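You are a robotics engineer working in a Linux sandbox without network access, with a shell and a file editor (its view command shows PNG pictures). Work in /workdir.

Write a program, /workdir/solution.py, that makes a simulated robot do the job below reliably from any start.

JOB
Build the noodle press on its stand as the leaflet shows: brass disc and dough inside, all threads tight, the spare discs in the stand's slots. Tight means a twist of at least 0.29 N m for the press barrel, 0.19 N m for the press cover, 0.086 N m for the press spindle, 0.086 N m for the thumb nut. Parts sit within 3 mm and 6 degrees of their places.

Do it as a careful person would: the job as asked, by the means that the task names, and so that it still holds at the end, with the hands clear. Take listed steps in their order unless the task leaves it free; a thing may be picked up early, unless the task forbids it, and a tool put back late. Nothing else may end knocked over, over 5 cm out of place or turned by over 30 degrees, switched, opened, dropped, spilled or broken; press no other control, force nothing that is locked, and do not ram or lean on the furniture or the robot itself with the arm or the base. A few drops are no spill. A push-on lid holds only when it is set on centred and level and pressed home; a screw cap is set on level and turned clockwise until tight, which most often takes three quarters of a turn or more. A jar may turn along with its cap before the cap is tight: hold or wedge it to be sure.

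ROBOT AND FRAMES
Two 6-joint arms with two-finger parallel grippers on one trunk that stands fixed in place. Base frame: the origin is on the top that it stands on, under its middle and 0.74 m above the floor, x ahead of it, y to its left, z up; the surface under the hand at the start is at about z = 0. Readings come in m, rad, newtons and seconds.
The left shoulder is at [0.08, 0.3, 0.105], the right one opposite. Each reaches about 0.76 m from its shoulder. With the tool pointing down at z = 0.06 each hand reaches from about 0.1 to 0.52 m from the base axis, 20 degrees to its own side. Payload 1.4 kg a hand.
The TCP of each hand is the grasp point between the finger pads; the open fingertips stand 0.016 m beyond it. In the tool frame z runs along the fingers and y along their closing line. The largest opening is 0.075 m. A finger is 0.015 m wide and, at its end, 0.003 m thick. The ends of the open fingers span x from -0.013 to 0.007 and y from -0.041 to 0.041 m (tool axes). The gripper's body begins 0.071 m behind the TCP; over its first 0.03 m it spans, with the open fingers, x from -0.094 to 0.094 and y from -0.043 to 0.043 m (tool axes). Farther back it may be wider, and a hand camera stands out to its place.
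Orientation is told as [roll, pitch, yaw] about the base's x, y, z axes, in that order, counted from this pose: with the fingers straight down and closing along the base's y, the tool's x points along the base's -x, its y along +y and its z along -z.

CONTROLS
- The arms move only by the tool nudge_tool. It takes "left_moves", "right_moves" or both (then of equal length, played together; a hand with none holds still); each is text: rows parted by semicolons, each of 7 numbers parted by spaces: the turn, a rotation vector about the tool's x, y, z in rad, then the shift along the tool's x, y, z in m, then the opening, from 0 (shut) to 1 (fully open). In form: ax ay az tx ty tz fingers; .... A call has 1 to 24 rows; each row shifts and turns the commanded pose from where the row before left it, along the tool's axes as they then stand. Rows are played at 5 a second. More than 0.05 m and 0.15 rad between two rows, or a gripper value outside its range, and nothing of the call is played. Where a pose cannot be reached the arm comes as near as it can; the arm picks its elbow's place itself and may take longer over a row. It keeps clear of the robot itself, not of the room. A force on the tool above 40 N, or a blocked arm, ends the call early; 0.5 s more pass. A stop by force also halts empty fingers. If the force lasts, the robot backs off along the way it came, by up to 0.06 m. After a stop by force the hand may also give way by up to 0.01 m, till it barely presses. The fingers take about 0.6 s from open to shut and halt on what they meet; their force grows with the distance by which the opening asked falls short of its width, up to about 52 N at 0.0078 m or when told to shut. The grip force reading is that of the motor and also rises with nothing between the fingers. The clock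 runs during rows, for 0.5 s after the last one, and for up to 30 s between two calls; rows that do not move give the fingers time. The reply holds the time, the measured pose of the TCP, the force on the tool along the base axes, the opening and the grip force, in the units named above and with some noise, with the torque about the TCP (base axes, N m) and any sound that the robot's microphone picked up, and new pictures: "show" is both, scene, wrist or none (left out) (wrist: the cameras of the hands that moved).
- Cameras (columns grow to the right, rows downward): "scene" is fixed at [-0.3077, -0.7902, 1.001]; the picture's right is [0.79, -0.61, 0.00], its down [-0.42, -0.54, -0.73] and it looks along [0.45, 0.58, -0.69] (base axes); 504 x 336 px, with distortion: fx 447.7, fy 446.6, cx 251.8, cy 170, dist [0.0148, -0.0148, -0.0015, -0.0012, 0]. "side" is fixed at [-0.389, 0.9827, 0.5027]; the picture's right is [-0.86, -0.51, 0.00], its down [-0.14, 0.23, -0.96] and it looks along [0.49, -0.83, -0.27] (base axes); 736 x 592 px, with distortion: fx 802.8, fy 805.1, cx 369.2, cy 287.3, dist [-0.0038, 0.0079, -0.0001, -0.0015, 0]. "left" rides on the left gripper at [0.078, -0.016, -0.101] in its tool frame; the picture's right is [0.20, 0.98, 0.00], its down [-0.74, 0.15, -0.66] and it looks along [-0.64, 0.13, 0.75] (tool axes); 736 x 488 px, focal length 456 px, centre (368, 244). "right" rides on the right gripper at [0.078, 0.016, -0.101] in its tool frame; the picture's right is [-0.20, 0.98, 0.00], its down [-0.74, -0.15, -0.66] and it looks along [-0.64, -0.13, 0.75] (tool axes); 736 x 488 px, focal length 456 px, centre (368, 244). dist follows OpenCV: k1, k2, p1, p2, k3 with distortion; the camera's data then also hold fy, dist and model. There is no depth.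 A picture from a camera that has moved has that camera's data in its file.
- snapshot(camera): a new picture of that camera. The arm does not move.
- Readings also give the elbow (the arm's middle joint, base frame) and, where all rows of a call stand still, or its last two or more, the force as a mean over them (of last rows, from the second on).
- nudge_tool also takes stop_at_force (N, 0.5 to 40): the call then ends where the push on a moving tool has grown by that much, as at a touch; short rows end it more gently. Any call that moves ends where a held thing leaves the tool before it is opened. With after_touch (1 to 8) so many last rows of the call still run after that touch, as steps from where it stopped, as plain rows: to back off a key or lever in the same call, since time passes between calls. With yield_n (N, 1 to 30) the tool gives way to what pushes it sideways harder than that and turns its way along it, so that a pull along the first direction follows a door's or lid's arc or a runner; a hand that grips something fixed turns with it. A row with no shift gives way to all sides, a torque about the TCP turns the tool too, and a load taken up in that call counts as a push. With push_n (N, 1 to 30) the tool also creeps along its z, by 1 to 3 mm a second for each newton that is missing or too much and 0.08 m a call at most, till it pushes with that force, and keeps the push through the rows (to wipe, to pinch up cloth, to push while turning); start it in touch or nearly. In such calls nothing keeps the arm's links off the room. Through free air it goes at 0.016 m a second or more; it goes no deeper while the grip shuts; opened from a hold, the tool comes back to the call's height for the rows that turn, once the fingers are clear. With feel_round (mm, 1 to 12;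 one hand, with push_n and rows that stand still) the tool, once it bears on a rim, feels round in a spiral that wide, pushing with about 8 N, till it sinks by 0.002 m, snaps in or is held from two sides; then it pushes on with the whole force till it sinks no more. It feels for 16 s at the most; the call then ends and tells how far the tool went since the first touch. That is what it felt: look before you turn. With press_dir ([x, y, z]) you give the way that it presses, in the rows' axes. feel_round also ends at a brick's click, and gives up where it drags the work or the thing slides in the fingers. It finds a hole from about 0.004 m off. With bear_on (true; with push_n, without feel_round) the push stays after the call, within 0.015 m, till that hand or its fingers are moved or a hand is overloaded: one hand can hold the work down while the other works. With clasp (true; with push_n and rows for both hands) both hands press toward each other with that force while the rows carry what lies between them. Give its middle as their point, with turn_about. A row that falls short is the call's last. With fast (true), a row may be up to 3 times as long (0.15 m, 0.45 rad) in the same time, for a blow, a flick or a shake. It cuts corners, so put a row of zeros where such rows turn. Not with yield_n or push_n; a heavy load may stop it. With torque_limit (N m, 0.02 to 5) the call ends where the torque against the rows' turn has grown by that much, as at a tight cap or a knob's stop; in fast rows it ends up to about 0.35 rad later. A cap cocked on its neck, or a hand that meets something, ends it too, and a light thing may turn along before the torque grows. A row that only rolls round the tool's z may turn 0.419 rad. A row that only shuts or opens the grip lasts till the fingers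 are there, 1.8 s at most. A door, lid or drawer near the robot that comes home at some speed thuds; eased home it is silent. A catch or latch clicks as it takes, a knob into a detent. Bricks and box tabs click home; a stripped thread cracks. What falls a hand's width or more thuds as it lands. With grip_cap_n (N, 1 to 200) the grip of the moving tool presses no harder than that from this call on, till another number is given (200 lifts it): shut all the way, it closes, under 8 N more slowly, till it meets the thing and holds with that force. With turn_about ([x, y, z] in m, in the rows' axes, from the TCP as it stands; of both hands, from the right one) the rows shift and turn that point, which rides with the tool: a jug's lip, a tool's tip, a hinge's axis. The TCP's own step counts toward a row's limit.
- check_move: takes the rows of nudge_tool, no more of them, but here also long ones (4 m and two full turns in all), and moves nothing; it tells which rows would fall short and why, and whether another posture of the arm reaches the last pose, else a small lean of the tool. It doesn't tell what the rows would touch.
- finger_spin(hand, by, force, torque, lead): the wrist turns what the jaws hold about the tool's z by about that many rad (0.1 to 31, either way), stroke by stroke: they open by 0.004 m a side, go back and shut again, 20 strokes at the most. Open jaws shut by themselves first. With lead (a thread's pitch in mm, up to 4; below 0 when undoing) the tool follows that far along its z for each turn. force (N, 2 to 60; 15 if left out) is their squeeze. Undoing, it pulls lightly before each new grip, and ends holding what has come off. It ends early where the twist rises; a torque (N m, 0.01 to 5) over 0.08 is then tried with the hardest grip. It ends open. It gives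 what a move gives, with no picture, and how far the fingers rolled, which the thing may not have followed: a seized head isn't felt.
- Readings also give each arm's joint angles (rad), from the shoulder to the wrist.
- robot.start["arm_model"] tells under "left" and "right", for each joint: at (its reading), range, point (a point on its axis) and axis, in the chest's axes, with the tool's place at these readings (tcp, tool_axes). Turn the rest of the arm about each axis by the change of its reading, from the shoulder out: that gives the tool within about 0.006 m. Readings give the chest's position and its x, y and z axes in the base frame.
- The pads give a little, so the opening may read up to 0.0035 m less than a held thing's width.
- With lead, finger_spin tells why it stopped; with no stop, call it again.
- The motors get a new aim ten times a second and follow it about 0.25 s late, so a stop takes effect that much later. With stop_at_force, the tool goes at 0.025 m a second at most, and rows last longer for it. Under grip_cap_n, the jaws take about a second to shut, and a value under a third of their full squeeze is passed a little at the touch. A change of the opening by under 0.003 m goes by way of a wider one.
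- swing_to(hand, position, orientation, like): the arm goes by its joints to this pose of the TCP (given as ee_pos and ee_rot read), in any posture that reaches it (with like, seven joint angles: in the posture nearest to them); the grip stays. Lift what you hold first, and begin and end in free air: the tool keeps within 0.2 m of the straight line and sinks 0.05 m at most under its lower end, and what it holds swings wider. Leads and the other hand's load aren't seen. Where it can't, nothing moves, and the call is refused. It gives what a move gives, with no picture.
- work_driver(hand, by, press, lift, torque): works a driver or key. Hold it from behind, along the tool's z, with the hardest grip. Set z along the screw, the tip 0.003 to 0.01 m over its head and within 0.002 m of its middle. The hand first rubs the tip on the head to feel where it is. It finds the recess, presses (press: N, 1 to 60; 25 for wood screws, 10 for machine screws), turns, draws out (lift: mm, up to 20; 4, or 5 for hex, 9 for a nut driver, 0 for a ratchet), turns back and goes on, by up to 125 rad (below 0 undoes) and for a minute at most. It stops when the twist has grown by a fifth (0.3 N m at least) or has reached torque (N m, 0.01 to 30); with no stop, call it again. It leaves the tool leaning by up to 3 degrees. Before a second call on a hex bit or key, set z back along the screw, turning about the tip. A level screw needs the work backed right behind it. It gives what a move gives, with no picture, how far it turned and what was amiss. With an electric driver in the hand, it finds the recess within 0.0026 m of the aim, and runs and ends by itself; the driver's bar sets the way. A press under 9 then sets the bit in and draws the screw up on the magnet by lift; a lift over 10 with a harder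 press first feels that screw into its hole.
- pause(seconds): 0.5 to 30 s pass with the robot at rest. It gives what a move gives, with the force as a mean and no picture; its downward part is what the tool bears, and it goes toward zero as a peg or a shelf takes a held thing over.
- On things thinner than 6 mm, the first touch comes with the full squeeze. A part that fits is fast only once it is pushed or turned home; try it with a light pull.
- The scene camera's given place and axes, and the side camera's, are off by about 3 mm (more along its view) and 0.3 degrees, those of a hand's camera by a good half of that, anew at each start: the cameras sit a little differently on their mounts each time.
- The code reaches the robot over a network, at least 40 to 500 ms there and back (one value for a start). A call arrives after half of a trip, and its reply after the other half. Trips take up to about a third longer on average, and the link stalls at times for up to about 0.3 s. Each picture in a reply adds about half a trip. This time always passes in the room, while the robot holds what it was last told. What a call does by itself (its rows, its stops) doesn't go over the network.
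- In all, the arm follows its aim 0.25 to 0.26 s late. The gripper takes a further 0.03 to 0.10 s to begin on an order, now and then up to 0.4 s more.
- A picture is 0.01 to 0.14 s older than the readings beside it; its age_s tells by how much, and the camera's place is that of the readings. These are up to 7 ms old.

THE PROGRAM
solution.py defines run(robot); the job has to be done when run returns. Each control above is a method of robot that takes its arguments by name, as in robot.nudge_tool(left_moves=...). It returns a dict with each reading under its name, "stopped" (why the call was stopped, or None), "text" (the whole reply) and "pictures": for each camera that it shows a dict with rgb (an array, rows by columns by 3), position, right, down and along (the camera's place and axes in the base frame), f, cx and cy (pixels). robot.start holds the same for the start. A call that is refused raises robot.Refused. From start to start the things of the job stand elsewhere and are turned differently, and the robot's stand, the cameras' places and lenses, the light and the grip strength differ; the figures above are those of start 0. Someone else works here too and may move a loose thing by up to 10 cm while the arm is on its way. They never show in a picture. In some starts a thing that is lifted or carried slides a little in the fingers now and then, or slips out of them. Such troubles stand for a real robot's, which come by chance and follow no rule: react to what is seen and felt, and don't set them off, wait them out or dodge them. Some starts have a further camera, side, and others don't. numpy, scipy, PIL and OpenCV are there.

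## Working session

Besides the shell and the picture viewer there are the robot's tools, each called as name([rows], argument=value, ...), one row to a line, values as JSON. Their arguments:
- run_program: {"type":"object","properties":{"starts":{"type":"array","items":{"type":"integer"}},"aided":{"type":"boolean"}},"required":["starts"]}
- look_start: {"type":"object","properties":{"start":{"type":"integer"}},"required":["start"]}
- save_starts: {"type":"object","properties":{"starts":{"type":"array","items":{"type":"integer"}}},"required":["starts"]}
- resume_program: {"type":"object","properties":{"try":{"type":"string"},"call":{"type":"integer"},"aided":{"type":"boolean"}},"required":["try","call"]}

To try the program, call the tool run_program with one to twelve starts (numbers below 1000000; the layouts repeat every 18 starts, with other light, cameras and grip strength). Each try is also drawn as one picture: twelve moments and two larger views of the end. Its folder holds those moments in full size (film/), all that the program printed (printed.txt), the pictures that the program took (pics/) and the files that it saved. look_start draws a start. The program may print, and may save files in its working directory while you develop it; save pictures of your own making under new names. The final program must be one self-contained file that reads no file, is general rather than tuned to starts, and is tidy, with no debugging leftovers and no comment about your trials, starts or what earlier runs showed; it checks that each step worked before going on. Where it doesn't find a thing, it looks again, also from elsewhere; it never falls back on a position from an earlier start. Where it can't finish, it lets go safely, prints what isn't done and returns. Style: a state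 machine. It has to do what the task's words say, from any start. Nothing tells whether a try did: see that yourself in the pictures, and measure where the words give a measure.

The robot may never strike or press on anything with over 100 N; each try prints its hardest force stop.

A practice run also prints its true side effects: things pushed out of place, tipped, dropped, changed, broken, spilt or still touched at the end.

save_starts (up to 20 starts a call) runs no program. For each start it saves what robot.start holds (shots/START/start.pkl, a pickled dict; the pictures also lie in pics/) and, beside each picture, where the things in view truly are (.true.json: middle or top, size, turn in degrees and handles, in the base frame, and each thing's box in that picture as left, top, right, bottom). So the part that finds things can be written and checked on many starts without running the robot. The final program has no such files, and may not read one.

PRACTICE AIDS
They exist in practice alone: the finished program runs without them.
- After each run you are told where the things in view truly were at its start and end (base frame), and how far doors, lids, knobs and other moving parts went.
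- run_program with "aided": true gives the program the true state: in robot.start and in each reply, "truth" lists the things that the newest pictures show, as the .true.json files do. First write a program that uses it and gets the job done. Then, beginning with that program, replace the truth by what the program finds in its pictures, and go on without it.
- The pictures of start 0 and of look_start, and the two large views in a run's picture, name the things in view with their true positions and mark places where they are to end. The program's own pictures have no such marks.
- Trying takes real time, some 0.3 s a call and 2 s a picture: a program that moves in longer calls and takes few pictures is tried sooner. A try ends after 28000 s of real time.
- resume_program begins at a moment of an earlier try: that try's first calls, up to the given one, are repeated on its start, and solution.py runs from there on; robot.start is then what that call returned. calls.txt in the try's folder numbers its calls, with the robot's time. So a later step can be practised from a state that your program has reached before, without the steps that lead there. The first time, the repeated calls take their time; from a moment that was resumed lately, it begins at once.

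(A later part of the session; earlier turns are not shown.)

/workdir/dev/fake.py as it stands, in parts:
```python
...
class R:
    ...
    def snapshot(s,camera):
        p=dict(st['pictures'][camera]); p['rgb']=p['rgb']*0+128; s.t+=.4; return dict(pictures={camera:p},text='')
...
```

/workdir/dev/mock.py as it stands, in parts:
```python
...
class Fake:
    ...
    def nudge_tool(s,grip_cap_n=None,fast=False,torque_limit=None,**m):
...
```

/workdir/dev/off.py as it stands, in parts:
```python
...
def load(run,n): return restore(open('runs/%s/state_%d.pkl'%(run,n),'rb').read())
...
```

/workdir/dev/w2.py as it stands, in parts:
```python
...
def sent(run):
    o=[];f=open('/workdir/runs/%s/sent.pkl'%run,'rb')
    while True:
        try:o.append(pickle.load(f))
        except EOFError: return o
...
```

```bash
cd /workdir && cat > dev/z5.py <<'EOF'
import numpy as np
def run(robot):
    def go(os,z=0):
        r=robot.nudge_tool(**{H+'_moves':';'.join(['0 0 0 0 0 %f %f'%(z,o/75) for o in os])},grip_cap_n=CAP)
        return r[H+'_grip_width']*1e3,r[H+'_grasp_force'],bool(r['stopped']),r['time']
    np.set_printoptions(linewidth=200,suppress=True)
    t=go([75]*3)[3]; print(np.round([np.subtract(go([0],z=0.001*(-1)**k),[0,0,0,t]) for k in range(6)],1).T)
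    R=[]; t=go([OPEN]*2)[3]
    for k in range(CYCLES):
        a=go([0]*2); b=go([a[0]-1.8 if KEEP else 0]*6,z=0.0002*(-1)**k); R.append(a[:3]+b[:3]+(a[3]-t,k)); t=go([OPEN]*2)[3]
        if b[0]+b[1]/1.2<33.0: print('DENT',k,np.round(R[-2:],1)); break
    R=np.array(R)
    print(np.percentile(R,[0,2,10,50,90,98,100],axis=0).round(1)); print('stops',R[:,[2,5]].sum(0)); print(R[np.argsort(R[:,3])][[0,1,2,3,4,-3,-2,-1]].round(1))
H='right';CYCLES=120;CAP=3;KEEP=False;OPEN=43
EOF
cp dev/z5.py solution.py
```

```text
(no output)
```

resume_program(try="038_start207", call=293)

```text
start 207: the program ran to its end; ended at 610 s after 59 calls; force stops 0; side effects: wj sev dough broken; picture: runs/049_start207/film.png
truly, at the start (base frame, m): six-sided ring middle [0.222, 0.198, 0.02], turned 30.0 degrees; brass disc middle [0.3, 0.065, 0.021], turned -90.0 degrees; steel disc middle [0.201, -0.13, 0.035], turned 180.0 degrees; copper disc middle [0.201, -0.07, 0.035], turned 180.0 degrees; black disc middle [0.201, -0.1, 0.035], turned 180.0 degrees; dough roll middle [0.13, -0.002, 0.028], turned -149.0 degrees; piston middle [0.388, 0.061, 0.024], turned -144.0 degrees; cross handle middle [0.245, -0.355, 0.025], turned 0.0 degrees; press barrel middle [0.316, 0.23, 0.043], turned -91.0 degrees; press cover middle [0.246, -0.29, 0.025], turned -156.0 degrees; press spindle middle [0.375, -0.355, 0.064], turned -90.0 degrees; thumb nut middle [0.395, -0.433, 0.01], turned 60.0 degrees; egg pakoda middle [0.394, 0.371, 0.025], turned -60.0 degrees; red chutney pot middle [0.478, 0.371, 0.026], turned -90.0 degrees; egg pakoda middle [0.318, 0.371, 0.025], turned 160.0 degrees; platter middle [0.4, 0.41, 0.006], turned -90.0 degrees
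truly, at the end (base frame, m): six-sided ring middle [0.33, -0.075, 0.046], turned -34.0 degrees; steel disc middle [0.201, -0.13, 0.035], turned 180.0 degrees; copper disc middle [0.201, -0.07, 0.035], turned 180.0 degrees; black disc middle [0.201, -0.1, 0.035], turned 180.0 degrees; dough roll middle [0.13, -0.001, 0.028], turned -151.0 degrees; cross handle middle [0.245, -0.355, 0.025], turned 0.0 degrees; press barrel middle [0.33, -0.075, 0.085], turned 80.0 degrees; press cover middle [0.246, -0.29, 0.025], turned -156.0 degrees; press spindle middle [0.375, -0.355, 0.064], turned -90.0 degrees; thumb nut middle [0.395, -0.433, 0.01], turned 60.0 degrees; bamboo parts board middle [0.29, -0.1, 0.02], turned -90.0 degrees; egg pakoda middle [0.318, 0.371, 0.025], turned 160.0 degrees; egg pakoda middle [0.394, 0.371, 0.025], turned -60.0 degrees; press stand middle [0.33, -0.12, 0.031], turned -90.0 degrees; egg pakoda middle [0.318, 0.449, 0.025], turned 90.0 degrees; platter middle [0.4, 0.41, 0.006], turned -90.0 degrees
[[58.7 40.7 31.7 31.5 31.5 31.5]
 [ 0.1  0.   5.1  4.1  3.7  3.7]
 [ 0.   0.   0.   0.   0.   0. ]
 [ 1.6  2.8  3.9  5.   6.2  7.4]]
DENT 16 [[33.4  1.5  0.  24.2 19.9  0.   1.7 15. ]
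 [25.1  7.1  0.  24.6  4.5  0.   2.1 16. ]]
[[25.1  1.5  0.  24.2  2.2  0.   1.7  0. ]
 [26.6  1.6  0.  24.3  2.3  0.   1.7  0.3]
 [29.9  2.1  0.  27.7  2.6  0.   1.7  1.6]
 [32.2  3.2  0.  31.3  4.4  0.   1.8  8. ]
 [33.6  7.3  0.  32.3  6.8  0.   2.3 14.4]
 [33.9  8.   0.  32.6 15.7  0.   2.5 15.7]
 [34.   8.2  0.  32.7 19.9  0.   2.5 16. ]]
stops [0. 0.]
[[33.4  1.5  0.  24.2 19.9  0.   1.7 15. ]
 [25.1  7.1  0.  24.6  4.5  0.   2.1 16. ]
 [29.9  7.7  0.  29.7  6.7  0.   2.5 12. ]
 [29.9  8.2  0.  29.9  6.9  0.   2.4  4. ]
 [34.   1.9  0.  30.1  6.3  0.   1.7  1. ]
 [32.4  2.4  0.  32.2  2.2  0.   1.7  7. ]
 [32.4  3.2  0.  32.4  3.2  0.   1.7  5. ]
 [32.7  2.7  0.  32.7  2.9  0.   1.7  2. ]]
```

```bash
cd /workdir && sed -i "s/^H=.*/H='right';CYCLES=100;CAP=6;OPEN=54;TO=32.2;N=2/" dev/z6.py && cp dev/z6.py solution.py
```

```text
(no output)
```

resume_program(try="038_start207", call=293)

```text
start 207: the program ran to its end; ended at 582 s after 41 calls; force stops 0; side effects: wj sev dough broken; picture: runs/050_start207/film.png
truly, at the start (base frame, m): six-sided ring middle [0.222, 0.198, 0.02], turned 30.0 degrees; brass disc middle [0.3, 0.065, 0.021], turned -90.0 degrees; steel disc middle [0.201, -0.13, 0.035], turned 180.0 degrees; copper disc middle [0.201, -0.07, 0.035], turned 180.0 degrees; black disc middle [0.201, -0.1, 0.035], turned 180.0 degrees; dough roll middle [0.13, -0.002, 0.028], turned -149.0 degrees; piston middle [0.388, 0.061, 0.024], turned -144.0 degrees; cross handle middle [0.245, -0.355, 0.025], turned 0.0 degrees; press barrel middle [0.316, 0.23, 0.043], turned -91.0 degrees; press cover middle [0.246, -0.29, 0.025], turned -156.0 degrees; press spindle middle [0.375, -0.355, 0.064], turned -90.0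 degrees; thumb nut middle [0.395, -0.433, 0.01], turned 60.0 degrees; egg pakoda middle [0.394, 0.371, 0.025], turned -60.0 degrees; red chutney pot middle [0.478, 0.371, 0.026], turned -90.0 degrees; egg pakoda middle [0.318, 0.371, 0.025], turned 160.0 degrees; platter middle [0.4, 0.41, 0.006], turned -90.0 degrees
truly, at the end (base frame, m): six-sided ring middle [0.33, -0.075, 0.046], turned -34.0 degrees; steel disc middle [0.201, -0.13, 0.035], turned 180.0 degrees; copper disc middle [0.201, -0.07, 0.035], turned 180.0 degrees; black disc middle [0.201, -0.1, 0.035], turned 180.0 degrees; dough roll middle [0.131, -0.001, 0.028], turned -151.0 degrees; piston middle [0.388, 0.061, 0.024], turned -144.0 degrees; cross handle middle [0.245, -0.355, 0.025], turned 0.0 degrees; press barrel middle [0.33, -0.075, 0.085], turned 80.0 degrees; press cover middle [0.246, -0.29, 0.025], turned -156.0 degrees; press spindle middle [0.375, -0.355, 0.064], turned -90.0 degrees; thumb nut middle [0.395, -0.433, 0.01], turned 60.0 degrees; bamboo parts board middle [0.29, -0.1, 0.02], turned -90.0 degrees; egg pakoda middle [0.318, 0.371, 0.025], turned 160.0 degrees; egg pakoda middle [0.394, 0.371, 0.025], turned -60.0 degrees; press stand middle [0.33, -0.12, 0.031], turned -90.0 degrees; egg pakoda middle [0.318, 0.449, 0.025], turned 90.0 degrees
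DENT 9 [[35.4  0.1  1.  35.   0.1  1.  32.4  2.6  0.   2.9  7. ]
 [30.4  5.5  1.  29.9  6.1  1.  32.4  2.6  1.   3.1  8. ]
 [32.2  0.   1.  32.4  0.   0.  32.4  0.7  0.   3.1  9. ]]
[[30.4  0.   0.  29.9  0.   0.  32.   0.7  0.   2.5  0. ]
 [30.4  0.   0.  29.9  0.1  0.  32.   2.   0.   2.5  0.9]
 [31.6  3.8  1.  32.4  3.2  0.5 32.4  2.6  0.   3.   4.5]
 [35.4 10.2  1.  32.9  5.6  1.  32.4  3.2  0.1  3.1  8.1]
 [35.4 10.3  1.  35.   6.1  1.  32.7  3.9  1.   3.2  9. ]]
stops [6. 5. 1.]
[[30.4  5.1  1.  32.   3.   0.  32.   3.1  0.   3.2  2. ]
 [35.   0.   1.  32.   3.4  0.  32.   3.9  0.   3.1  4. ]
 [30.8 10.2  0.  32.7  3.8  1.  32.4  2.7  0.   2.5  3. ]
 [30.4  5.5  1.  29.9  6.1  1.  32.4  2.6  1.   3.1  8. ]
 [32.2  0.   1.  32.4  0.   0.  32.4  0.7  0.   3.1  9. ]
 [32.7  2.5  0.  32.7  2.6  0.  32.7  2.1  0.   2.5  0. ]]
[[31.1 10.3  0.  32.4  3.3  1.  32.4  2.4  0.   2.5  1. ]
 [30.8 10.2  0.  32.7  3.8  1.  32.4  2.7  0.   2.5  3. ]
 [35.4  0.   1.  29.9  5.6  1.  32.4  2.6  0.   3.   6. ]
 [35.4  0.1  1.  35.   0.1  1.  32.4  2.6  0.   2.9  7. ]
 [30.4  5.5  1.  29.9  6.1  1.  32.4  2.6  1.   3.1  8. ]]
```

```bash
cd /workdir && cat > dev/z7.py <<'EOF'
import numpy as np
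def run(robot):
    def go(os,z=0):
        r=robot.nudge_tool(**{H+'_moves':';'.join(['0 0 0 0 0 %f %f'%(z,o/75) for o in os])},grip_cap_n=CAP)
        return r[H+'_grip_width']*1e3,r[H+'_grasp_force'],bool(r['stopped']),r['time']
    R=[]; t=go([OPEN])[3];np.set_printoptions(linewidth=200,suppress=True)
    for k in range(CYCLES):
        for n in range(4):
            a=go([PRE]*2)
            if not a[2] and abs(a[0]-PRE)<0.8: break
        c=go([TO]*2); b=go([TO]*6,z=0.0002*(-1)**k); R.append(a[:2]+(n,)+c[:3]+b[:3]+(c[3]-a[3],k)); t=go([OPEN])[3]
        if b[0]+b[1]/1.2<33.0: print('DENT',k,np.round(R[-3:],1)); break
    R=np.array(R)
    print(np.percentile(R,[0,10,50,90,100],axis=0).round(1)); print('stops',R[:,[2,5,8]].sum(0)); print(R[np.argsort(R[:,6])][[0,1,2,-3,-2,-1]].round(1)); print(R[R[:,5]+R[:,8]>0][:8].round(1))
H='right';CYCLES=100;CAP=200;OPEN=54;PRE=36.4;TO=31.6
EOF
cp dev/z7.py solution.py
```

```text
(no output)
```

resume_program(try="038_start207", call=293)

```text
start 207: the program ran to its end; ended at 563 s after 33 calls; force stops 0; side effects: wj sev dough broken; picture: runs/051_start207/film.png
truly, at the start (base frame, m): six-sided ring middle [0.222, 0.198, 0.02], turned 30.0 degrees; brass disc middle [0.3, 0.065, 0.021], turned -90.0 degrees; steel disc middle [0.201, -0.13, 0.035], turned 180.0 degrees; copper disc middle [0.201, -0.07, 0.035], turned 180.0 degrees; black disc middle [0.201, -0.1, 0.035], turned 180.0 degrees; dough roll middle [0.13, -0.002, 0.028], turned -149.0 degrees; piston middle [0.388, 0.061, 0.024], turned -144.0 degrees; cross handle middle [0.245, -0.355, 0.025], turned 0.0 degrees; press barrel middle [0.316, 0.23, 0.043], turned -91.0 degrees; press cover middle [0.246, -0.29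, 0.025], turned -156.0 degrees; press spindle middle [0.375, -0.355, 0.064], turned -90.0 degrees; thumb nut middle [0.395, -0.433, 0.01], turned 60.0 degrees; egg pakoda middle [0.394, 0.371, 0.025], turned -60.0 degrees; red chutney pot middle [0.478, 0.371, 0.026], turned -90.0 degrees; egg pakoda middle [0.318, 0.371, 0.025], turned 160.0 degrees; platter middle [0.4, 0.41, 0.006], turned -90.0 degrees
truly, at the end (base frame, m): six-sided ring middle [0.33, -0.075, 0.046], turned -34.0 degrees; steel disc middle [0.201, -0.13, 0.035], turned 180.0 degrees; copper disc middle [0.201, -0.07, 0.035], turned 180.0 degrees; black disc middle [0.201, -0.1, 0.035], turned 180.0 degrees; dough roll middle [0.13, -0.001, 0.028], turned -151.0 degrees; piston middle [0.388, 0.061, 0.024], turned -144.0 degrees; cross handle middle [0.245, -0.355, 0.025], turned 0.0 degrees; press barrel middle [0.33, -0.075, 0.085], turned 80.0 degrees; press cover middle [0.246, -0.29, 0.025], turned -156.0 degrees; press spindle middle [0.375, -0.355, 0.064], turned -90.0 degrees; thumb nut middle [0.395, -0.433, 0.01], turned 60.0 degrees; bamboo parts board middle [0.29, -0.1, 0.02], turned -90.0 degrees; egg pakoda middle [0.318, 0.371, 0.025], turned 160.0 degrees; egg pakoda middle [0.394, 0.371, 0.025], turned -60.0 degrees; press stand middle [0.33, -0.12, 0.031], turned -90.0 degrees; egg pakoda middle [0.318, 0.449, 0.025], turned 90.0 degrees
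DENT 7 [[36.1  0.1  0.  31.5  1.9  1.  31.5  2.8  0.   1.7  5. ]
 [36.6  0.   0.  34.3  0.   1.  31.7  2.7  0.   1.6  6. ]
 [36.8  0.1  0.  31.5  0.   1.  31.5  0.   0.   2.   7. ]]
[[36.1  0.   0.  31.5  0.   1.  30.6  0.   0.   1.5  0. ]
 [36.1  0.1  0.  31.5  0.   1.  31.2  1.9  0.   1.6  0.7]
 [36.3  0.2  0.  34.8  0.1  1.  31.7  3.1  0.   1.6  3.5]
 [36.7  0.8  0.  35.   0.7  1.  32.1  3.6  1.   1.8  6.3]
 [36.8  1.2  0.  35.   1.9  1.  32.2  3.8  1.   2.   7. ]]
stops [0. 8. 2.]
[[36.1  0.2  0.  35.   0.1  1.  30.6  3.5  0.   1.5  4. ]
 [36.1  0.1  0.  31.5  1.9  1.  31.5  2.8  0.   1.7  5. ]
 [36.8  0.1  0.  31.5  0.   1.  31.5  0.   0.   2.   7. ]
 [36.6  0.   0.  34.3  0.   1.  31.7  2.7  0.   1.6  6. ]
 [36.3  0.7  0.  35.   0.1  1.  32.   3.2  0.   1.6  2. ]
 [36.6  0.5  0.  34.5  0.   1.  32.2  3.   0.   1.6  0. ]]
[[36.6  0.5  0.  34.5  0.   1.  32.2  3.   0.   1.6  0. ]
 [36.1  0.2  0.  35.   0.1  1.  31.7  3.8  1.   1.6  1. ]
 [36.3  0.7  0.  35.   0.1  1.  32.   3.2  0.   1.6  2. ]
 [36.3  1.2  0.  35.   0.2  1.  31.7  3.3  1.   1.6  3. ]
 [36.1  0.2  0.  35.   0.1  1.  30.6  3.5  0.   1.5  4. ]
 [36.1  0.1  0.  31.5  1.9  1.  31.5  2.8  0.   1.7  5. ]
 [36.6  0.   0.  34.3  0.   1.  31.7  2.7  0.   1.6  6. ]
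 [36.8  0.1  0.  31.5  0.   1.  31.5  0.   0.   2.   7. ]]
```

```bash
cd /workdir && sed -i "s/^H=.*/H='right';CYCLES=120;CAP=1.7;KEEP=False;OPEN=54/" dev/z5.py && cp dev/z5.py solution.py; grep -h "side effects" runs/033_start92/*.txt | cut -c1-200; ls runs/033_start92 | head -20
```

```text
calls.txt
d0089_001_refit.jpg
d0091_002_refit.jpg
d0098_003_held.jpg
d0101_004_held.jpg
d0109_005_held.jpg
d0109_006_sight.jpg
d0109_007_sight.jpg
d0109_008_sight.jpg
d0124_009_sight.jpg
d0124_010_sight.jpg
d0130_011_refit.jpg
d0132_012_refit.jpg
d0139_013_held.jpg
d0142_014_held.jpg
d0150_015_held.jpg
d0150_016_sight.jpg
d0150_017_sight.jpg
d0150_018_sight.jpg
d0166_019_refit.jpg
```

resume_program(try="038_start207", call=293)

```text
start 207: the program ran to its end; ended at 804 s after 140 calls; force stops 0; side effects: wj sev dough broken; picture: runs/052_start207/film.png
truly, at the start (base frame, m): six-sided ring middle [0.222, 0.198, 0.02], turned 30.0 degrees; brass disc middle [0.3, 0.065, 0.021], turned -90.0 degrees; steel disc middle [0.201, -0.13, 0.035], turned 180.0 degrees; copper disc middle [0.201, -0.07, 0.035], turned 180.0 degrees; black disc middle [0.201, -0.1, 0.035], turned 180.0 degrees; dough roll middle [0.13, -0.002, 0.028], turned -149.0 degrees; piston middle [0.388, 0.061, 0.024], turned -144.0 degrees; cross handle middle [0.245, -0.355, 0.025], turned 0.0 degrees; press barrel middle [0.316, 0.23, 0.043], turned -91.0 degrees; press cover middle [0.246, -0.29, 0.025], turned -156.0 degrees; press spindle middle [0.375, -0.355, 0.064], turned -90.0 degrees; thumb nut middle [0.395, -0.433, 0.01], turned 60.0 degrees; egg pakoda middle [0.394, 0.371, 0.025], turned -60.0 degrees; red chutney pot middle [0.478, 0.371, 0.026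], turned -90.0 degrees; egg pakoda middle [0.318, 0.371, 0.025], turned 160.0 degrees; platter middle [0.4, 0.41, 0.006], turned -90.0 degrees
truly, at the end (base frame, m): six-sided ring middle [0.33, -0.075, 0.046], turned -34.0 degrees; steel disc middle [0.201, -0.13, 0.035], turned 180.0 degrees; copper disc middle [0.201, -0.07, 0.035], turned 180.0 degrees; black disc middle [0.201, -0.1, 0.035], turned 180.0 degrees; dough roll middle [0.129, 0.001, 0.028], turned -151.0 degrees; cross handle middle [0.245, -0.355, 0.025], turned 0.0 degrees; press barrel middle [0.33, -0.075, 0.085], turned 80.0 degrees; press cover middle [0.246, -0.29, 0.025], turned -156.0 degrees; press spindle middle [0.375, -0.355, 0.064], turned -90.0 degrees; thumb nut middle [0.395, -0.433, 0.01], turned 60.0 degrees; bamboo parts board middle [0.29, -0.1, 0.02], turned -90.0 degrees; egg pakoda middle [0.318, 0.371, 0.025], turned 160.0 degrees; egg pakoda middle [0.394, 0.371, 0.025], turned -60.0 degrees; press stand middle [0.33, -0.12, 0.031], turned -90.0 degrees; egg pakoda middle [0.318, 0.449, 0.025], turned 90.0 degrees; platter middle [0.4, 0.41, 0.006], turned -90.0 degrees
[[58.7 40.7 34.7 31.3 31.3 31.3]
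 [ 0.1  0.   0.7  4.3  3.8  4.3]
 [ 0.   0.   0.   0.   0.   0. ]
 [ 1.6  2.8  3.9  5.   6.2  7.4]]
DENT 43 [[34.7  0.8  0.  30.8  4.9  0.   2.5 42. ]
 [31.1  7.8  0.  25.3  6.1  0.   3.1 43. ]]
[[30.6  0.1  0.  25.3  1.   0.   2.3  0. ]
 [30.6  0.7  0.  29.7  1.3  0.   2.3  0.9]
 [30.6  1.8  0.  30.6  2.4  0.   2.5  4.3]
 [31.6  4.5  0.  31.4  4.1  0.   3.  21.5]
 [32.9  6.8  0.  32.8  5.6  0.   3.2 38.7]
 [34.7  7.   0.  34.5  6.   0.   3.2 42.1]
 [34.7  7.8  0.  34.7  6.1  0.   3.2 43. ]]
stops [0. 0.]
[[31.1  7.8  0.  25.3  6.1  0.   3.1 43. ]
 [32.9  0.1  0.  30.4  6.   0.   3.2 24. ]
 [30.6  5.   0.  30.6  5.2  0.   3.   6. ]
 [30.8  5.7  0.  30.6  5.   0.   3.1  3. ]
 [30.6  5.7  0.  30.6  5.1  0.   3.2 10. ]
 [34.   1.5  0.  34.   1.4  0.   2.6 36. ]
 [34.5  1.6  0.  34.5  1.3  0.   2.6 23. ]
 [34.7  1.   0.  34.7  1.   0.   2.5 30. ]]
```

```bash
cd /workdir && python3 - <<'EOF'
import glob,numpy as np
o=[]
for f in glob.glob('runs/03[3-7]*/calls.txt'):
    L=[l.split() for l in open(f) if l[0].isdigit()]
    d=[float(b[1])-float(a[1]) for a,b in zip(L,L[1:]) if b[3]=='snapshot' and a[3]=='nudge_tool']
    if d: o.append((round(np.mean(sorted(d)[:len(d)//2]),2),f.split('/')[1]))
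print(sorted(o)[:12])
EOF
```

```text
[(np.float64(0.03), '033_start97'), (np.float64(0.04), '037_start164'), (np.float64(0.06), '033_start92'), (np.float64(0.06), '036_start147'), (np.float64(0.06), '036_start160'), (np.float64(0.07), '033_start105'), (np.float64(0.07), '037_start171'), (np.float64(0.09), '033_start102'), (np.float64(0.09), '036_start155'), (np.float64(0.09), '037_start167'), (np.float64(0.1), '033_start98'), (np.float64(0.1), '035_start131')]
```

```bash
cd /workdir && python3 - <<'EOF'
import pickle
R=[]
with open('runs/033_start97/sent.pkl','rb') as h:
    try:
        while 1: R.append(pickle.load(h))
    except EOFError: pass
for r in R:
    if 276<=r[0]<=282: print(r[0],r[1],r[2],r[8]['grip_width'],r[8]['grasp_force'])
EOF
sed -n '277,283p' runs/033_start97/calls.txt
```

```text
278 left None 0.054 0.0
280 left None 0.054 0.0
282 left None 0.054 0.2
277 384.1 s check_move
278 386.7 s nudge_tool
279 386.8 s snapshot
280 389.1 s nudge_tool
281 389.1 s snapshot
282 390.2 s nudge_tool
283 391.0 s nudge_tool
```

```bash
cd /workdir && python3 - <<'EOF'
import pickle
R=[]
with open('runs/033_start97/sent.pkl','rb') as h:
    try:
        while 1: R.append(pickle.load(h))
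    except EOFError: pass
for r in R:
    if 282<=r[0]<=288: print(r[0],r[1],r[2],r[8]['grip_width'],r[8]['grasp_force'])
EOF
cat > dev/z8.py <<'EOF'
import numpy as np
def run(robot):
    def rd(r): return r[H+'_grip_width']*1e3,r[H+'_grasp_force'],r['time']
    def go(os,z=0): return rd(robot.nudge_tool(**{H+'_moves':';'.join(['0 0 0 0 0 %f %f'%(z,o/75) for o in os])},grip_cap_n=CAP))
    r=robot.check_move(**{H+'_moves':'0 0 0 0 0 0 1'}); print(list(r))
    poll=(lambda: rd(robot.check_move(**{H+'_moves':'0 0 0 0 0 0 1'}))) if H+'_grip_width' in r else (lambda: rd(robot.snapshot(camera='scene')))
    for OPEN in (75,54,54):
        t=go([OPEN]*2)[2]; R=[go([0],z=0.001)]
        while R[-1][2]-t<3.2 and len(R)<45: R.append(poll())
        print(OPEN,' '.join('%.2f:%.1f/%.1f'%(c-t,a,b) for a,b,c in R)); print(go([0]*4,z=-0.00025))
H='left';CAP=3.5
EOF
cp dev/z8.py solution.py
```

```text
282 left None 0.054 0.2
283 left None 0.054 0.1
284 left None 0.054 0.0
285 left None 0.054 0.1
286 left None 0.0319 3.4
287 left dough roll 0.0319 2.8
```

resume_program(try="033_start97", call=285)

```text
start 97: the program crashed; ended at 395 s after 4 calls; force stops 0; side effects: wj sev dough is still touched; picture: runs/053_start97/film.png
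truly, at the start (base frame, m): six-sided ring middle [0.204, 0.11, 0.018], turned -72.0 degrees; brass disc middle [0.35, 0.115, 0.021], turned -90.0 degrees; steel disc middle [0.251, -0.08, 0.035], turned 180.0 degrees; copper disc middle [0.251, -0.02, 0.035], turned 180.0 degrees; black disc middle [0.251, -0.05, 0.035], turned 180.0 degrees; dough roll middle [0.405, 0.178, 0.04], turned -19.0 degrees; piston middle [0.177, -0.091, 0.012], turned -18.0 degrees; cross handle middle [0.295, -0.305, 0.025], turned 0.0 degrees; press barrel middle [0.193, 0.269, 0.043], turned 60.0 degrees; press cover middle [0.487, -0.351, 0.019], turned 5.0 degrees; press spindle middle [0.425, -0.305, 0.064], turned -90.0 degrees; thumb nut middle [0.465, -0.185, 0.022], turned -173.0 degrees; egg pakoda middle [0.368, 0.421, 0.025], turned 160.0 degrees; egg pakoda middle [0.444, 0.421, 0.025], turned -60.0 degrees; red chutney pot middle [0.528, 0.421, 0.026], turned -90.0 degrees; platter middle [0.45, 0.46, 0.006], turned -90.0 degrees
truly, at the end (base frame, m): six-sided ring middle [0.379, -0.025, 0.046], turned -95.0 degrees; brass disc middle [0.378, -0.026, 0.042], turned -110.0 degrees; steel disc middle [0.251, -0.08, 0.035], turned 180.0 degrees; copper disc middle [0.251, -0.02, 0.035], turned 180.0 degrees; black disc middle [0.251, -0.05, 0.035], turned 180.0 degrees; dough roll middle [0.405, 0.178, 0.04], turned -19.0 degrees; piston middle [0.177, -0.091, 0.012], turned -18.0 degrees; cross handle middle [0.295, -0.305, 0.025], turned 0.0 degrees; press barrel middle [0.379, -0.025, 0.085], turned -137.0 degrees; press cover middle [0.487, -0.351, 0.019], turned 5.0 degrees; press spindle middle [0.425, -0.305, 0.064], turned -90.0 degrees; thumb nut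 middle [0.465, -0.185, 0.022], turned -173.0 degrees; bamboo parts board middle [0.34, -0.05, 0.02], turned -90.0 degrees; egg pakoda middle [0.368, 0.421, 0.025], turned 160.0 degrees; egg pakoda middle [0.444, 0.421, 0.025], turned -60.0 degrees; press stand middle [0.378, -0.07, 0.031], turned -91.0 degrees
['stopped', 'text', 'every row is in reach', 'pictures']
Traceback (most recent call last):
  File "solution.py", line 9, in run
    while R[-1][2]-t<3.2 and len(R)<45: R.append(poll())
                                                 ~~~~^^
  File "solution.py", line 6, in <lambda>
    poll=(lambda: rd(robot.check_move(**{H+'_moves':'0 0 0 0 0 0 1'}))) if H+'_grip_width' in r else (lambda: rd(robot.snapshot(camera='scene')))
                                                                                                              ~~^^^^^^^^^^^^^^^^^^^^^^^^^^^^^^^^
  File "solution.py", line 3, in rd
    def rd(r): return r[H+'_grip_width']*1e3,r[H+'_grasp_force'],r['time']
                      ~^^^^^^^^^^^^^^^^^
KeyError: 'left_grip_width'
```

```bash
cd /workdir && cat > dev/z7.py <<'EOF'
import numpy as np
def run(robot):
    def go(os,z=0,cap=200):
        r=robot.nudge_tool(**{H+'_moves':';'.join(['0 0 0 0 0 %f %f'%(z,o/75) for o in os])},grip_cap_n=cap)
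        return r[H+'_grip_width']*1e3,r[H+'_grasp_force'],bool(r['stopped']),r['time']
    R=[]; t=go([OPEN])[3];np.set_printoptions(linewidth=200,suppress=True)
    for k in range(CYCLES):
        for n in range(4):
            a=go([PRE]*2)
            if not a[2] and abs(a[0]-PRE)<0.8: break
        c=go([0]*2,cap=CAP); b=go([0]*6,z=0.0002*(-1)**k,cap=CAP); R.append(a[:2]+(n,)+c[:3]+b[:3]+(c[3]-a[3],k)); t=go([OPEN],cap=CAP)[3]
        if b[0]+b[1]/1.2<33.0: print('DENT',k,np.round(R[-3:],1)); break
    R=np.array(R)
    print(np.percentile(R,[0,10,50,90,100],axis=0).round(1)); print('stops',R[:,[2,5,8]].sum(0)); print(R[np.argsort(R[:,6])][[0,1,2,-3,-2,-1]].round(1)); print(R[R[:,5]+R[:,8]>0][:8].round(1))
H='right';CYCLES=100;CAP=2.8;OPEN=54;PRE=35.5
EOF
cp dev/z7.py solution.py
```

```text
(no output)
```

resume_program(try="038_start207", call=293)

```text
start 207: the program ran to its end; ended at 562 s after 34 calls; force stops 0; side effects: wj sev dough broken; picture: runs/054_start207/film.png
truly, at the start (base frame, m): six-sided ring middle [0.222, 0.198, 0.02], turned 30.0 degrees; brass disc middle [0.3, 0.065, 0.021], turned -90.0 degrees; steel disc middle [0.201, -0.13, 0.035], turned 180.0 degrees; copper disc middle [0.201, -0.07, 0.035], turned 180.0 degrees; black disc middle [0.201, -0.1, 0.035], turned 180.0 degrees; dough roll middle [0.13, -0.002, 0.028], turned -149.0 degrees; piston middle [0.388, 0.061, 0.024], turned -144.0 degrees; cross handle middle [0.245, -0.355, 0.025], turned 0.0 degrees; press barrel middle [0.316, 0.23, 0.043], turned -91.0 degrees; press cover middle [0.246, -0.29, 0.025], turned -156.0 degrees; press spindle middle [0.375, -0.355, 0.064], turned -90.0 degrees; thumb nut middle [0.395, -0.433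, 0.01], turned 60.0 degrees; egg pakoda middle [0.394, 0.371, 0.025], turned -60.0 degrees; red chutney pot middle [0.478, 0.371, 0.026], turned -90.0 degrees; egg pakoda middle [0.318, 0.371, 0.025], turned 160.0 degrees; platter middle [0.4, 0.41, 0.006], turned -90.0 degrees
truly, at the end (base frame, m): six-sided ring middle [0.33, -0.075, 0.046], turned -34.0 degrees; steel disc middle [0.201, -0.13, 0.035], turned 180.0 degrees; copper disc middle [0.201, -0.07, 0.035], turned 180.0 degrees; black disc middle [0.201, -0.1, 0.035], turned 180.0 degrees; dough roll middle [0.13, -0.002, 0.028], turned -150.0 degrees; piston middle [0.388, 0.061, 0.024], turned -144.0 degrees; cross handle middle [0.245, -0.355, 0.025], turned 0.0 degrees; press barrel middle [0.33, -0.075, 0.085], turned 80.0 degrees; press cover middle [0.246, -0.29, 0.025], turned -156.0 degrees; press spindle middle [0.375, -0.355, 0.064], turned -90.0 degrees; thumb nut middle [0.395, -0.433, 0.01], turned 60.0 degrees; bamboo parts board middle [0.29, -0.1, 0.02], turned -90.0 degrees; egg pakoda middle [0.318, 0.371, 0.025], turned 160.0 degrees; egg pakoda middle [0.394, 0.371, 0.025], turned -60.0 degrees; press stand middle [0.33, -0.12, 0.031], turned -90.0 degrees; egg pakoda middle [0.318, 0.449, 0.025], turned 90.0 degrees
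DENT 7 [[35.7  0.1  0.  32.   1.7  0.  32.   1.6  0.   1.3  5. ]
 [35.9  0.1  0.  28.3  7.5  0.  27.6  6.8  0.   2.1  6. ]
 [35.4  0.   0.  28.8  5.4  0.  28.5  4.8  0.   1.5  7. ]]
[[35.4  0.   0.  28.3  1.5  0.  27.6  1.6  0.   1.3  0. ]
 [35.4  0.1  0.  28.3  1.6  0.  28.2  1.9  0.   1.4  0.7]
 [35.7  0.5  0.  30.5  4.   0.  30.5  5.   0.   1.8  3.5]
 [35.9  0.9  0.3 32.6  6.1  0.  32.6  6.5  0.   2.1  6.3]
 [35.9  1.1  1.  32.9  7.5  0.  32.9  6.8  0.   2.2  7. ]]
stops [1. 0. 0.]
[[35.9  0.1  0.  28.3  7.5  0.  27.6  6.8  0.   2.1  6. ]
 [35.4  0.6  0.  28.3  1.5  0.  28.5  6.4  0.   2.2  4. ]
 [35.4  0.   0.  28.8  5.4  0.  28.5  4.8  0.   1.5  7. ]
 [35.7  0.1  0.  32.   1.7  0.  32.   1.6  0.   1.3  5. ]
 [35.9  1.1  0.  32.4  2.7  0.  32.4  2.5  0.   1.5  3. ]
 [35.7  0.8  0.  32.9  2.5  0.  32.9  2.   0.   2.   2. ]]
[]
```

```bash
cd /workdir && cat > dev/z5.py <<'EOF'
import numpy as np
def run(robot):
    def go(os,z=0):
        r=robot.nudge_tool(**{H+'_moves':';'.join(['0 0 0 0 0 %f %f'%(z,o/75) for o in os])},grip_cap_n=CAP)
        return r[H+'_grip_width']*1e3,r[H+'_grasp_force'],bool(r['stopped']),r['time']
    R=[]; t=go([OPEN]*2)[3]
    for k in range(CYCLES):
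        a=go([0]*2); b=go([a[0]-1.8 if KEEP else 0]*6,z=0.0002*(-1)**k); print('%.1f%s/%.0f'%(a[0],'>%.1f'%b[0] if abs(a[0]-b[0])>0.6 else '',10*(a[3]-t)),end=' '); t=go([OPEN]*2)[3]
        if b[0]+b[1]/1.2<33.0: print('DENT',k,b); break
H='right';CYCLES=120;CAP=3.5;KEEP=False;OPEN=54
EOF
cp dev/z5.py solution.py
```

```text
(no output)
```

resume_program(try="038_start207", call=293)

```text
start 207: the program ran to its end; ended at 606 s after 49 calls; force stops 0; side effects: wj sev dough broken; picture: runs/055_start207/film.png
truly, at the start (base frame, m): six-sided ring middle [0.222, 0.198, 0.02], turned 30.0 degrees; brass disc middle [0.3, 0.065, 0.021], turned -90.0 degrees; steel disc middle [0.201, -0.13, 0.035], turned 180.0 degrees; copper disc middle [0.201, -0.07, 0.035], turned 180.0 degrees; black disc middle [0.201, -0.1, 0.035], turned 180.0 degrees; dough roll middle [0.13, -0.002, 0.028], turned -149.0 degrees; piston middle [0.388, 0.061, 0.024], turned -144.0 degrees; cross handle middle [0.245, -0.355, 0.025], turned 0.0 degrees; press barrel middle [0.316, 0.23, 0.043], turned -91.0 degrees; press cover middle [0.246, -0.29, 0.025], turned -156.0 degrees; press spindle middle [0.375, -0.355, 0.064], turned -90.0 degrees; thumb nut middle [0.395, -0.433, 0.01], turned 60.0 degrees; egg pakoda middle [0.394, 0.371, 0.025], turned -60.0 degrees; red chutney pot middle [0.478, 0.371, 0.026], turned -90.0 degrees; egg pakoda middle [0.318, 0.371, 0.025], turned 160.0 degrees; platter middle [0.4, 0.41, 0.006], turned -90.0 degrees
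truly, at the end (base frame, m): six-sided ring middle [0.33, -0.075, 0.046], turned -34.0 degrees; steel disc middle [0.201, -0.13, 0.035], turned 180.0 degrees; copper disc middle [0.201, -0.07, 0.035], turned 180.0 degrees; black disc middle [0.201, -0.1, 0.035], turned 180.0 degrees; dough roll middle [0.13, -0.001, 0.028], turned -151.0 degrees; piston middle [0.388, 0.061, 0.024], turned -144.0 degrees; cross handle middle [0.245, -0.355, 0.025], turned 0.0 degrees; press barrel middle [0.33, -0.075, 0.085], turned 80.0 degrees; press cover middle [0.246, -0.29, 0.025], turned -156.0 degrees; press spindle middle [0.375, -0.355, 0.064], turned -90.0 degrees; thumb nut middle [0.395, -0.433, 0.01], turned 60.0 degrees; bamboo parts board middle [0.29, -0.1, 0.02], turned -90.0 degrees; egg pakoda middle [0.318, 0.371, 0.025], turned 160.0 degrees; egg pakoda middle [0.394, 0.371, 0.025], turned -60.0 degrees; press stand middle [0.33, -0.12, 0.031], turned -90.0 degrees; egg pakoda middle [0.318, 0.449, 0.025], turned 90.0 degrees
31.5/25 31.7/25 32.2/26 32.0/26 31.7/25 31.5/26 31.5/28 31.5/25 31.5>30.8/25 31.7/25 31.5/25 31.5/26 31.5/25 33.1>29.2/25 31.1/30 32.9>24.8/26 DENT 15 (24.8, 6.2, False, 604.3)
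```

```bash
cd /workdir && cat > dev/z5.py <<'EOF'
import numpy as np
def run(robot):
    def go(os,cap,z=0):
        r=robot.nudge_tool(**{H+'_moves':';'.join(['0 0 0 0 0 %f %f'%(z,o/75) for o in os])},grip_cap_n=cap)
        return r[H+'_grip_width']*1e3,r[H+'_grasp_force'],bool(r['stopped']),r['time']
    R=[]; t=go([OPEN]*2,CAP)[3]
    for k in range(CYCLES):
        a=go([0]*N,CAP); b=go([a[0]-1.8 if KEEP else 0]*6,HOLD,z=0.0002*(-1)**k); print('%.1f%s%s/%.0f'%(a[0],'>%.1f'%b[0] if abs(a[0]-b[0])>0.6 else '','!'*b[2],10*(a[3]-t)),end=' '); t=go([OPEN]*2,CAP)[3]
        if b[0]+b[1]/1.2<33.0: print('DENT',k,b); break
H='right';CYCLES=120;CAP=3.3;HOLD=1.5;KEEP=False;OPEN=54;N=1
EOF
cp dev/z5.py solution.py
```

```text
(no output)
```

resume_program(try="038_start207", call=293)

```text
start 207: the program ran to its end; ended at 560 s after 28 calls; force stops 0; side effects: wj sev dough broken; picture: runs/056_start207/film.png
truly, at the start (base frame, m): six-sided ring middle [0.222, 0.198, 0.02], turned 30.0 degrees; brass disc middle [0.3, 0.065, 0.021], turned -90.0 degrees; steel disc middle [0.201, -0.13, 0.035], turned 180.0 degrees; copper disc middle [0.201, -0.07, 0.035], turned 180.0 degrees; black disc middle [0.201, -0.1, 0.035], turned 180.0 degrees; dough roll middle [0.13, -0.002, 0.028], turned -149.0 degrees; piston middle [0.388, 0.061, 0.024], turned -144.0 degrees; cross handle middle [0.245, -0.355, 0.025], turned 0.0 degrees; press barrel middle [0.316, 0.23, 0.043], turned -91.0 degrees; press cover middle [0.246, -0.29, 0.025], turned -156.0 degrees; press spindle middle [0.375, -0.355, 0.064], turned -90.0 degrees; thumb nut middle [0.395, -0.433, 0.01], turned 60.0 degrees; egg pakoda middle [0.394, 0.371, 0.025], turned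 -60.0 degrees; red chutney pot middle [0.478, 0.371, 0.026], turned -90.0 degrees; egg pakoda middle [0.318, 0.371, 0.025], turned 160.0 degrees; platter middle [0.4, 0.41, 0.006], turned -90.0 degrees
truly, at the end (base frame, m): six-sided ring middle [0.33, -0.075, 0.046], turned -34.0 degrees; steel disc middle [0.201, -0.13, 0.035], turned 180.0 degrees; copper disc middle [0.201, -0.07, 0.035], turned 180.0 degrees; black disc middle [0.201, -0.1, 0.035], turned 180.0 degrees; dough roll middle [0.13, -0.002, 0.028], turned -152.0 degrees; piston middle [0.388, 0.061, 0.024], turned -144.0 degrees; cross handle middle [0.245, -0.355, 0.025], turned 0.0 degrees; press barrel middle [0.33, -0.075, 0.085], turned 80.0 degrees; press cover middle [0.246, -0.29, 0.025], turned -156.0 degrees; press spindle middle [0.375, -0.355, 0.064], turned -90.0 degrees; thumb nut middle [0.395, -0.433, 0.01], turned 60.0 degrees; bamboo parts board middle [0.29, -0.1, 0.02], turned -90.0 degrees; egg pakoda middle [0.318, 0.371, 0.025], turned 160.0 degrees; egg pakoda middle [0.394, 0.371, 0.025], turned -60.0 degrees; press stand middle [0.33, -0.12, 0.031], turned -90.0 degrees; egg pakoda middle [0.318, 0.449, 0.025], turned 90.0 degrees
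33.4>31.5/23 32.7/23 32.2/23 32.2/23 32.2/23 32.9>31.5/24 32.7>31.5/23 33.1/23 30.1>23.9/31 DENT 8 (23.900000000000002, 9.0, False, 558.7)
```

```bash
cd /workdir && sed -i "s/^H=.*/H='right';CYCLES=120;CAP=2.2;HOLD=2.2;KEEP=False;OPEN=54;N=5/" dev/z5.py && cp dev/z5.py solution.py
```

```text
(no output)
```

resume_program(try="038_start207", call=293)

```text
start 207: the program ran to its end; ended at 906 s after 175 calls; force stops 0; side effects: wj sev dough broken; picture: runs/057_start207/film.png
truly, at the start (base frame, m): six-sided ring middle [0.222, 0.198, 0.02], turned 30.0 degrees; brass disc middle [0.3, 0.065, 0.021], turned -90.0 degrees; steel disc middle [0.201, -0.13, 0.035], turned 180.0 degrees; copper disc middle [0.201, -0.07, 0.035], turned 180.0 degrees; black disc middle [0.201, -0.1, 0.035], turned 180.0 degrees; dough roll middle [0.13, -0.002, 0.028], turned -149.0 degrees; piston middle [0.388, 0.061, 0.024], turned -144.0 degrees; cross handle middle [0.245, -0.355, 0.025], turned 0.0 degrees; press barrel middle [0.316, 0.23, 0.043], turned -91.0 degrees; press cover middle [0.246, -0.29, 0.025], turned -156.0 degrees; press spindle middle [0.375, -0.355, 0.064], turned -90.0 degrees; thumb nut middle [0.395, -0.433, 0.01], turned 60.0 degrees; egg pakoda middle [0.394, 0.371, 0.025], turned -60.0 degrees; red chutney pot middle [0.478, 0.371, 0.026], turned -90.0 degrees; egg pakoda middle [0.318, 0.371, 0.025], turned 160.0 degrees; platter middle [0.4, 0.41, 0.006], turned -90.0 degrees
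truly, at the end (base frame, m): six-sided ring middle [0.33, -0.075, 0.046], turned -34.0 degrees; steel disc middle [0.201, -0.13, 0.035], turned 180.0 degrees; copper disc middle [0.201, -0.07, 0.035], turned 180.0 degrees; black disc middle [0.201, -0.1, 0.035], turned 180.0 degrees; dough roll middle [0.129, 0.001, 0.028], turned -151.0 degrees; cross handle middle [0.245, -0.355, 0.025], turned 0.0 degrees; press barrel middle [0.33, -0.075, 0.085], turned 80.0 degrees; press cover middle [0.246, -0.29, 0.025], turned -156.0 degrees; press spindle middle [0.375, -0.355, 0.064], turned -90.0 degrees; thumb nut middle [0.395, -0.433, 0.01], turned 60.0 degrees; bamboo parts board middle [0.29, -0.1, 0.02], turned -90.0 degrees; egg pakoda middle [0.318, 0.371, 0.025], turned 160.0 degrees; egg pakoda middle [0.394, 0.371, 0.025], turned -60.0 degrees; press stand middle [0.33, -0.12, 0.031], turned -90.0 degrees; egg pakoda middle [0.318, 0.449, 0.025], turned 90.0 degrees; platter middle [0.4, 0.41, 0.006], turned -90.0 degrees
30.6/36 32.2/31 32.0/31 31.7/31 32.2/30 32.0/31 31.7/32 31.5/31 32.2/31 32.0/32 31.7/31 30.6/39 30.6/32 30.4/37 33.8/33 31.5/31 32.2/31 30.1/37 32.0/31 31.7/33 31.5/32 30.6/32 31.5/31 31.5/32 33.8/30 31.5/35 31.5/31 32.2/31 32.0/31 31.7/31 30.4/36 32.2/32 32.0/31 31.7/32 31.5/31 30.4/36 33.8/33 32.4/30 32.2/32 32.0/32 32.4/32 32.2/31 32.0/31 31.7/31 31.5/31 34.0/31 32.0/32 31.7/31 31.5/32 31.5/33 32.2/32 32.0/32 32.0/34 31.7/32 32.2/31 32.0/31 31.7/31 28.1>26.0/39 DENT 57 (26.0, 6.0, False, 904.6)
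```

```bash
cd /workdir && sed -i "s/^H=.*/H='right';CYCLES=150;CAP=2.2;HOLD=2.2;KEEP=False;OPEN=54;N=5;TO=29.7/; s/go(\[0\]\*N/go([TO]*N/; s/if KEEP else 0/if KEEP else TO/; s/'!'\*b\[2\]/'?'*a[2]+'!'*b[2]/" dev/z5.py && cp dev/z5.py solution.py
```

```text
(no output)
```

resume_program(try="038_start207", call=293)

```text
start 207: the program ran to its end; ended at 1439 s after 403 calls; force stops 0; side effects: wj sev dough broken; picture: runs/058_start207/film.png
truly, at the start (base frame, m): six-sided ring middle [0.222, 0.198, 0.02], turned 30.0 degrees; brass disc middle [0.3, 0.065, 0.021], turned -90.0 degrees; steel disc middle [0.201, -0.13, 0.035], turned 180.0 degrees; copper disc middle [0.201, -0.07, 0.035], turned 180.0 degrees; black disc middle [0.201, -0.1, 0.035], turned 180.0 degrees; dough roll middle [0.13, -0.002, 0.028], turned -149.0 degrees; piston middle [0.388, 0.061, 0.024], turned -144.0 degrees; cross handle middle [0.245, -0.355, 0.025], turned 0.0 degrees; press barrel middle [0.316, 0.23, 0.043], turned -91.0 degrees; press cover middle [0.246, -0.29, 0.025], turned -156.0 degrees; press spindle middle [0.375, -0.355, 0.064], turned -90.0 degrees; thumb nut middle [0.395, -0.433, 0.01], turned 60.0 degrees; egg pakoda middle [0.394, 0.371, 0.025], turned -60.0 degrees; red chutney pot middle [0.478, 0.371, 0.026], turned -90.0 degrees; egg pakoda middle [0.318, 0.371, 0.025], turned 160.0 degrees; platter middle [0.4, 0.41, 0.006], turned -90.0 degrees
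truly, at the end (base frame, m): six-sided ring middle [0.33, -0.075, 0.046], turned -34.0 degrees; steel disc middle [0.201, -0.13, 0.035], turned 180.0 degrees; copper disc middle [0.201, -0.07, 0.035], turned 180.0 degrees; black disc middle [0.201, -0.1, 0.035], turned 180.0 degrees; dough roll middle [0.131, 0.003, 0.028], turned -152.0 degrees; piston middle [0.388, 0.061, 0.024], turned -144.0 degrees; cross handle middle [0.245, -0.355, 0.025], turned 0.0 degrees; press barrel middle [0.33, -0.075, 0.085], turned 80.0 degrees; press cover middle [0.246, -0.29, 0.025], turned -156.0 degrees; press spindle middle [0.375, -0.355, 0.064], turned -90.0 degrees; thumb nut middle [0.395, -0.433, 0.01], turned 60.0 degrees; bamboo parts board middle [0.29, -0.1, 0.02], turned -90.0 degrees; egg pakoda middle [0.318, 0.371, 0.025], turned 160.0 degrees; egg pakoda middle [0.394, 0.371, 0.025], turned -60.0 degrees; press stand middle [0.33, -0.12, 0.031], turned -90.0 degrees; egg pakoda middle [0.318, 0.449, 0.025], turned 90.0 degrees
30.6/36 32.2/31 32.0/31 31.7/31 32.2/30 32.0/31 31.7/32 31.5/31 32.2/31 32.0/32 31.7/31 30.6/39 30.6/32 30.4/37 33.8/33 31.5/31 32.2/31 30.1/37 32.0/31 31.7/33 31.5/32 30.6/32 31.5/31 31.5/32 33.8/30 31.5/35 31.5/31 32.2/31 32.0/31 31.7/31 30.4/36 32.2/32 32.0/31 31.7/32 31.5/31 30.4/36 33.8/33 32.4/30 32.2/32 32.0/32 32.4/32 32.2/31 32.0/31 31.7/31 31.5/31 34.0/31 32.0/32 31.7/31 31.5/32 31.5/33 32.2/32 32.0/32 32.0/34 31.7/32 32.2/31 32.0/31 31.7/31 30.8/39 32.2/32 31.7/31 31.5/32 31.3/31 32.0/37 33.4/33 32.0/32 31.5/32 31.5/32 32.0/31 31.7/32 31.5/31 30.8?/41 29.9/38 31.7/32 33.1/33 33.4/36 32.0/32 31.5/31 31.5/32 32.0/32 33.4/33 32.0/31 31.7/32 32.2/29 33.6/32 31.3/31 32.0/32 31.5/33 31.5/31 32.0/31 31.7/32 31.5/32 32.0/31 33.4/30 31.5/34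 32.0/32 33.6/33 32.0/31 31.7/31 31.5/31 29.9>30.6?/41 32.9/36 31.5/31 31.3/31 31.7/31 31.5/31 32.9/38 30.8?/40 30.6/37 32.9/30 31.5/32 32.9/33 33.1>30.6?/39 31.5/31 32.9/31 31.5/31 32.9/33 33.1/33 31.7/32 31.5/31 32.9/31 31.5>30.1?/39 31.7/32 31.5/32 33.1>30.8?/36 31.5/33 32.9/34 31.5/32 32.9/34 31.5/32 31.3/31 31.7/32 31.3/31 32.9/31 29.9?/39 DENT 133 (29.9, 0.7, False, 1437.5)
```

```bash
cd /workdir/dev && cat s2.py && python3 s2.py 2>&1 | cut -c1-180 | head -40
```

```text
import glob,re,collections,numpy as np
np.set_printoptions(precision=1,suppress=True,linewidth=200)
E=collections.defaultdict(list); L=collections.defaultdict(list); R=collections.defaultdict(list)
for f in sorted(glob.glob('/workdir/runs/03[24567]*/log.txt')):
    last=None; low=[]
    for l in open(f):
        w=l.split()
        if len(w)<3: continue
        if w[2]=='==':
            if low: L[name].append(low[-1]); R[name]+=low[:-1]; low=[]
            st=w[3]; name=' '.join(w[4:-2])
        if w[2]=='creep': last=[float(x) for x in re.search(r'\[(.*?)\]',l).group(1).split()]
        if w[2]=='width': E[name].append(last[:3])
        if w[2]=='lowered' and st=='insert': low.append(float(re.search(r'\[(.*?)\]',l).group(1).split()[2]))
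A=np.vstack(list(E.values())); print(len(A),'z pct',np.percentile(A[:,2],[0,1,5,25,50,75,95,99,100]),'xy',np.percentile(np.hypot(A[:,0],A[:,1]),[50,75,95,99,100]))
for n in L: print(n,len(L[n]),np.percentile(L[n],[0,50,75,90,95,100]),'rubs',np.sort(R[n]))
231 z pct [-3.9 -2.2 -1.3 -0.5 -0.1  0.5  1.3  1.7  5.5] xy [0.6 0.9 1.6 2.1 4.8]
six-sided ring 23 [-1.7  1.1  1.9  2.3  2.5  2.5] rubs [3.1 3.2 3.2]
press barrel 15 [-5.6 -0.2 -0.1  0.1  0.2  0.2] rubs [3.  5.3 5.4 5.4 5.6 5.6 5.6 5.6]
dough roll 12 [-4.2 -2.9 -2.6 -2.3 -2.3 -2.2] rubs []
piston 12 [-4.8 -3.5 -2.4 -2.2 -2.2 -2.1] rubs [15.2 15.8]
press cover 14 [-2.4 -0.1  0.1  0.6  1.4  2.8] rubs [3.7 4.3 6.4]
press spindle 11 [-1.  -0.5 -0.2  0.1  0.8  1.5] rubs []
cross handle 7 [-0.8 -0.2 -0.1  0.   0.   0.1] rubs [8.4]
thumb nut 8 [0.6 1.1 1.3 1.5 1.5 1.5] rubs []
steel disc 12 [-1.8 -0.9 -0.3  9.1 10.1 10.1] rubs [ 9.8  9.9  9.9  9.9 10.  10.1 10.1 10.2 10.2 10.2 10.2 10.2 10.2 10.2 10.2 10.2 10.3 10.3 10.4 10.5]
copper disc 11 [-1.2 -0.7 -0.4 -0.3 -0.1  0.1] rubs []
black disc 10 [-1.6 -0.7 -0.6 -0.5 -0.4 -0.4] rubs []
```

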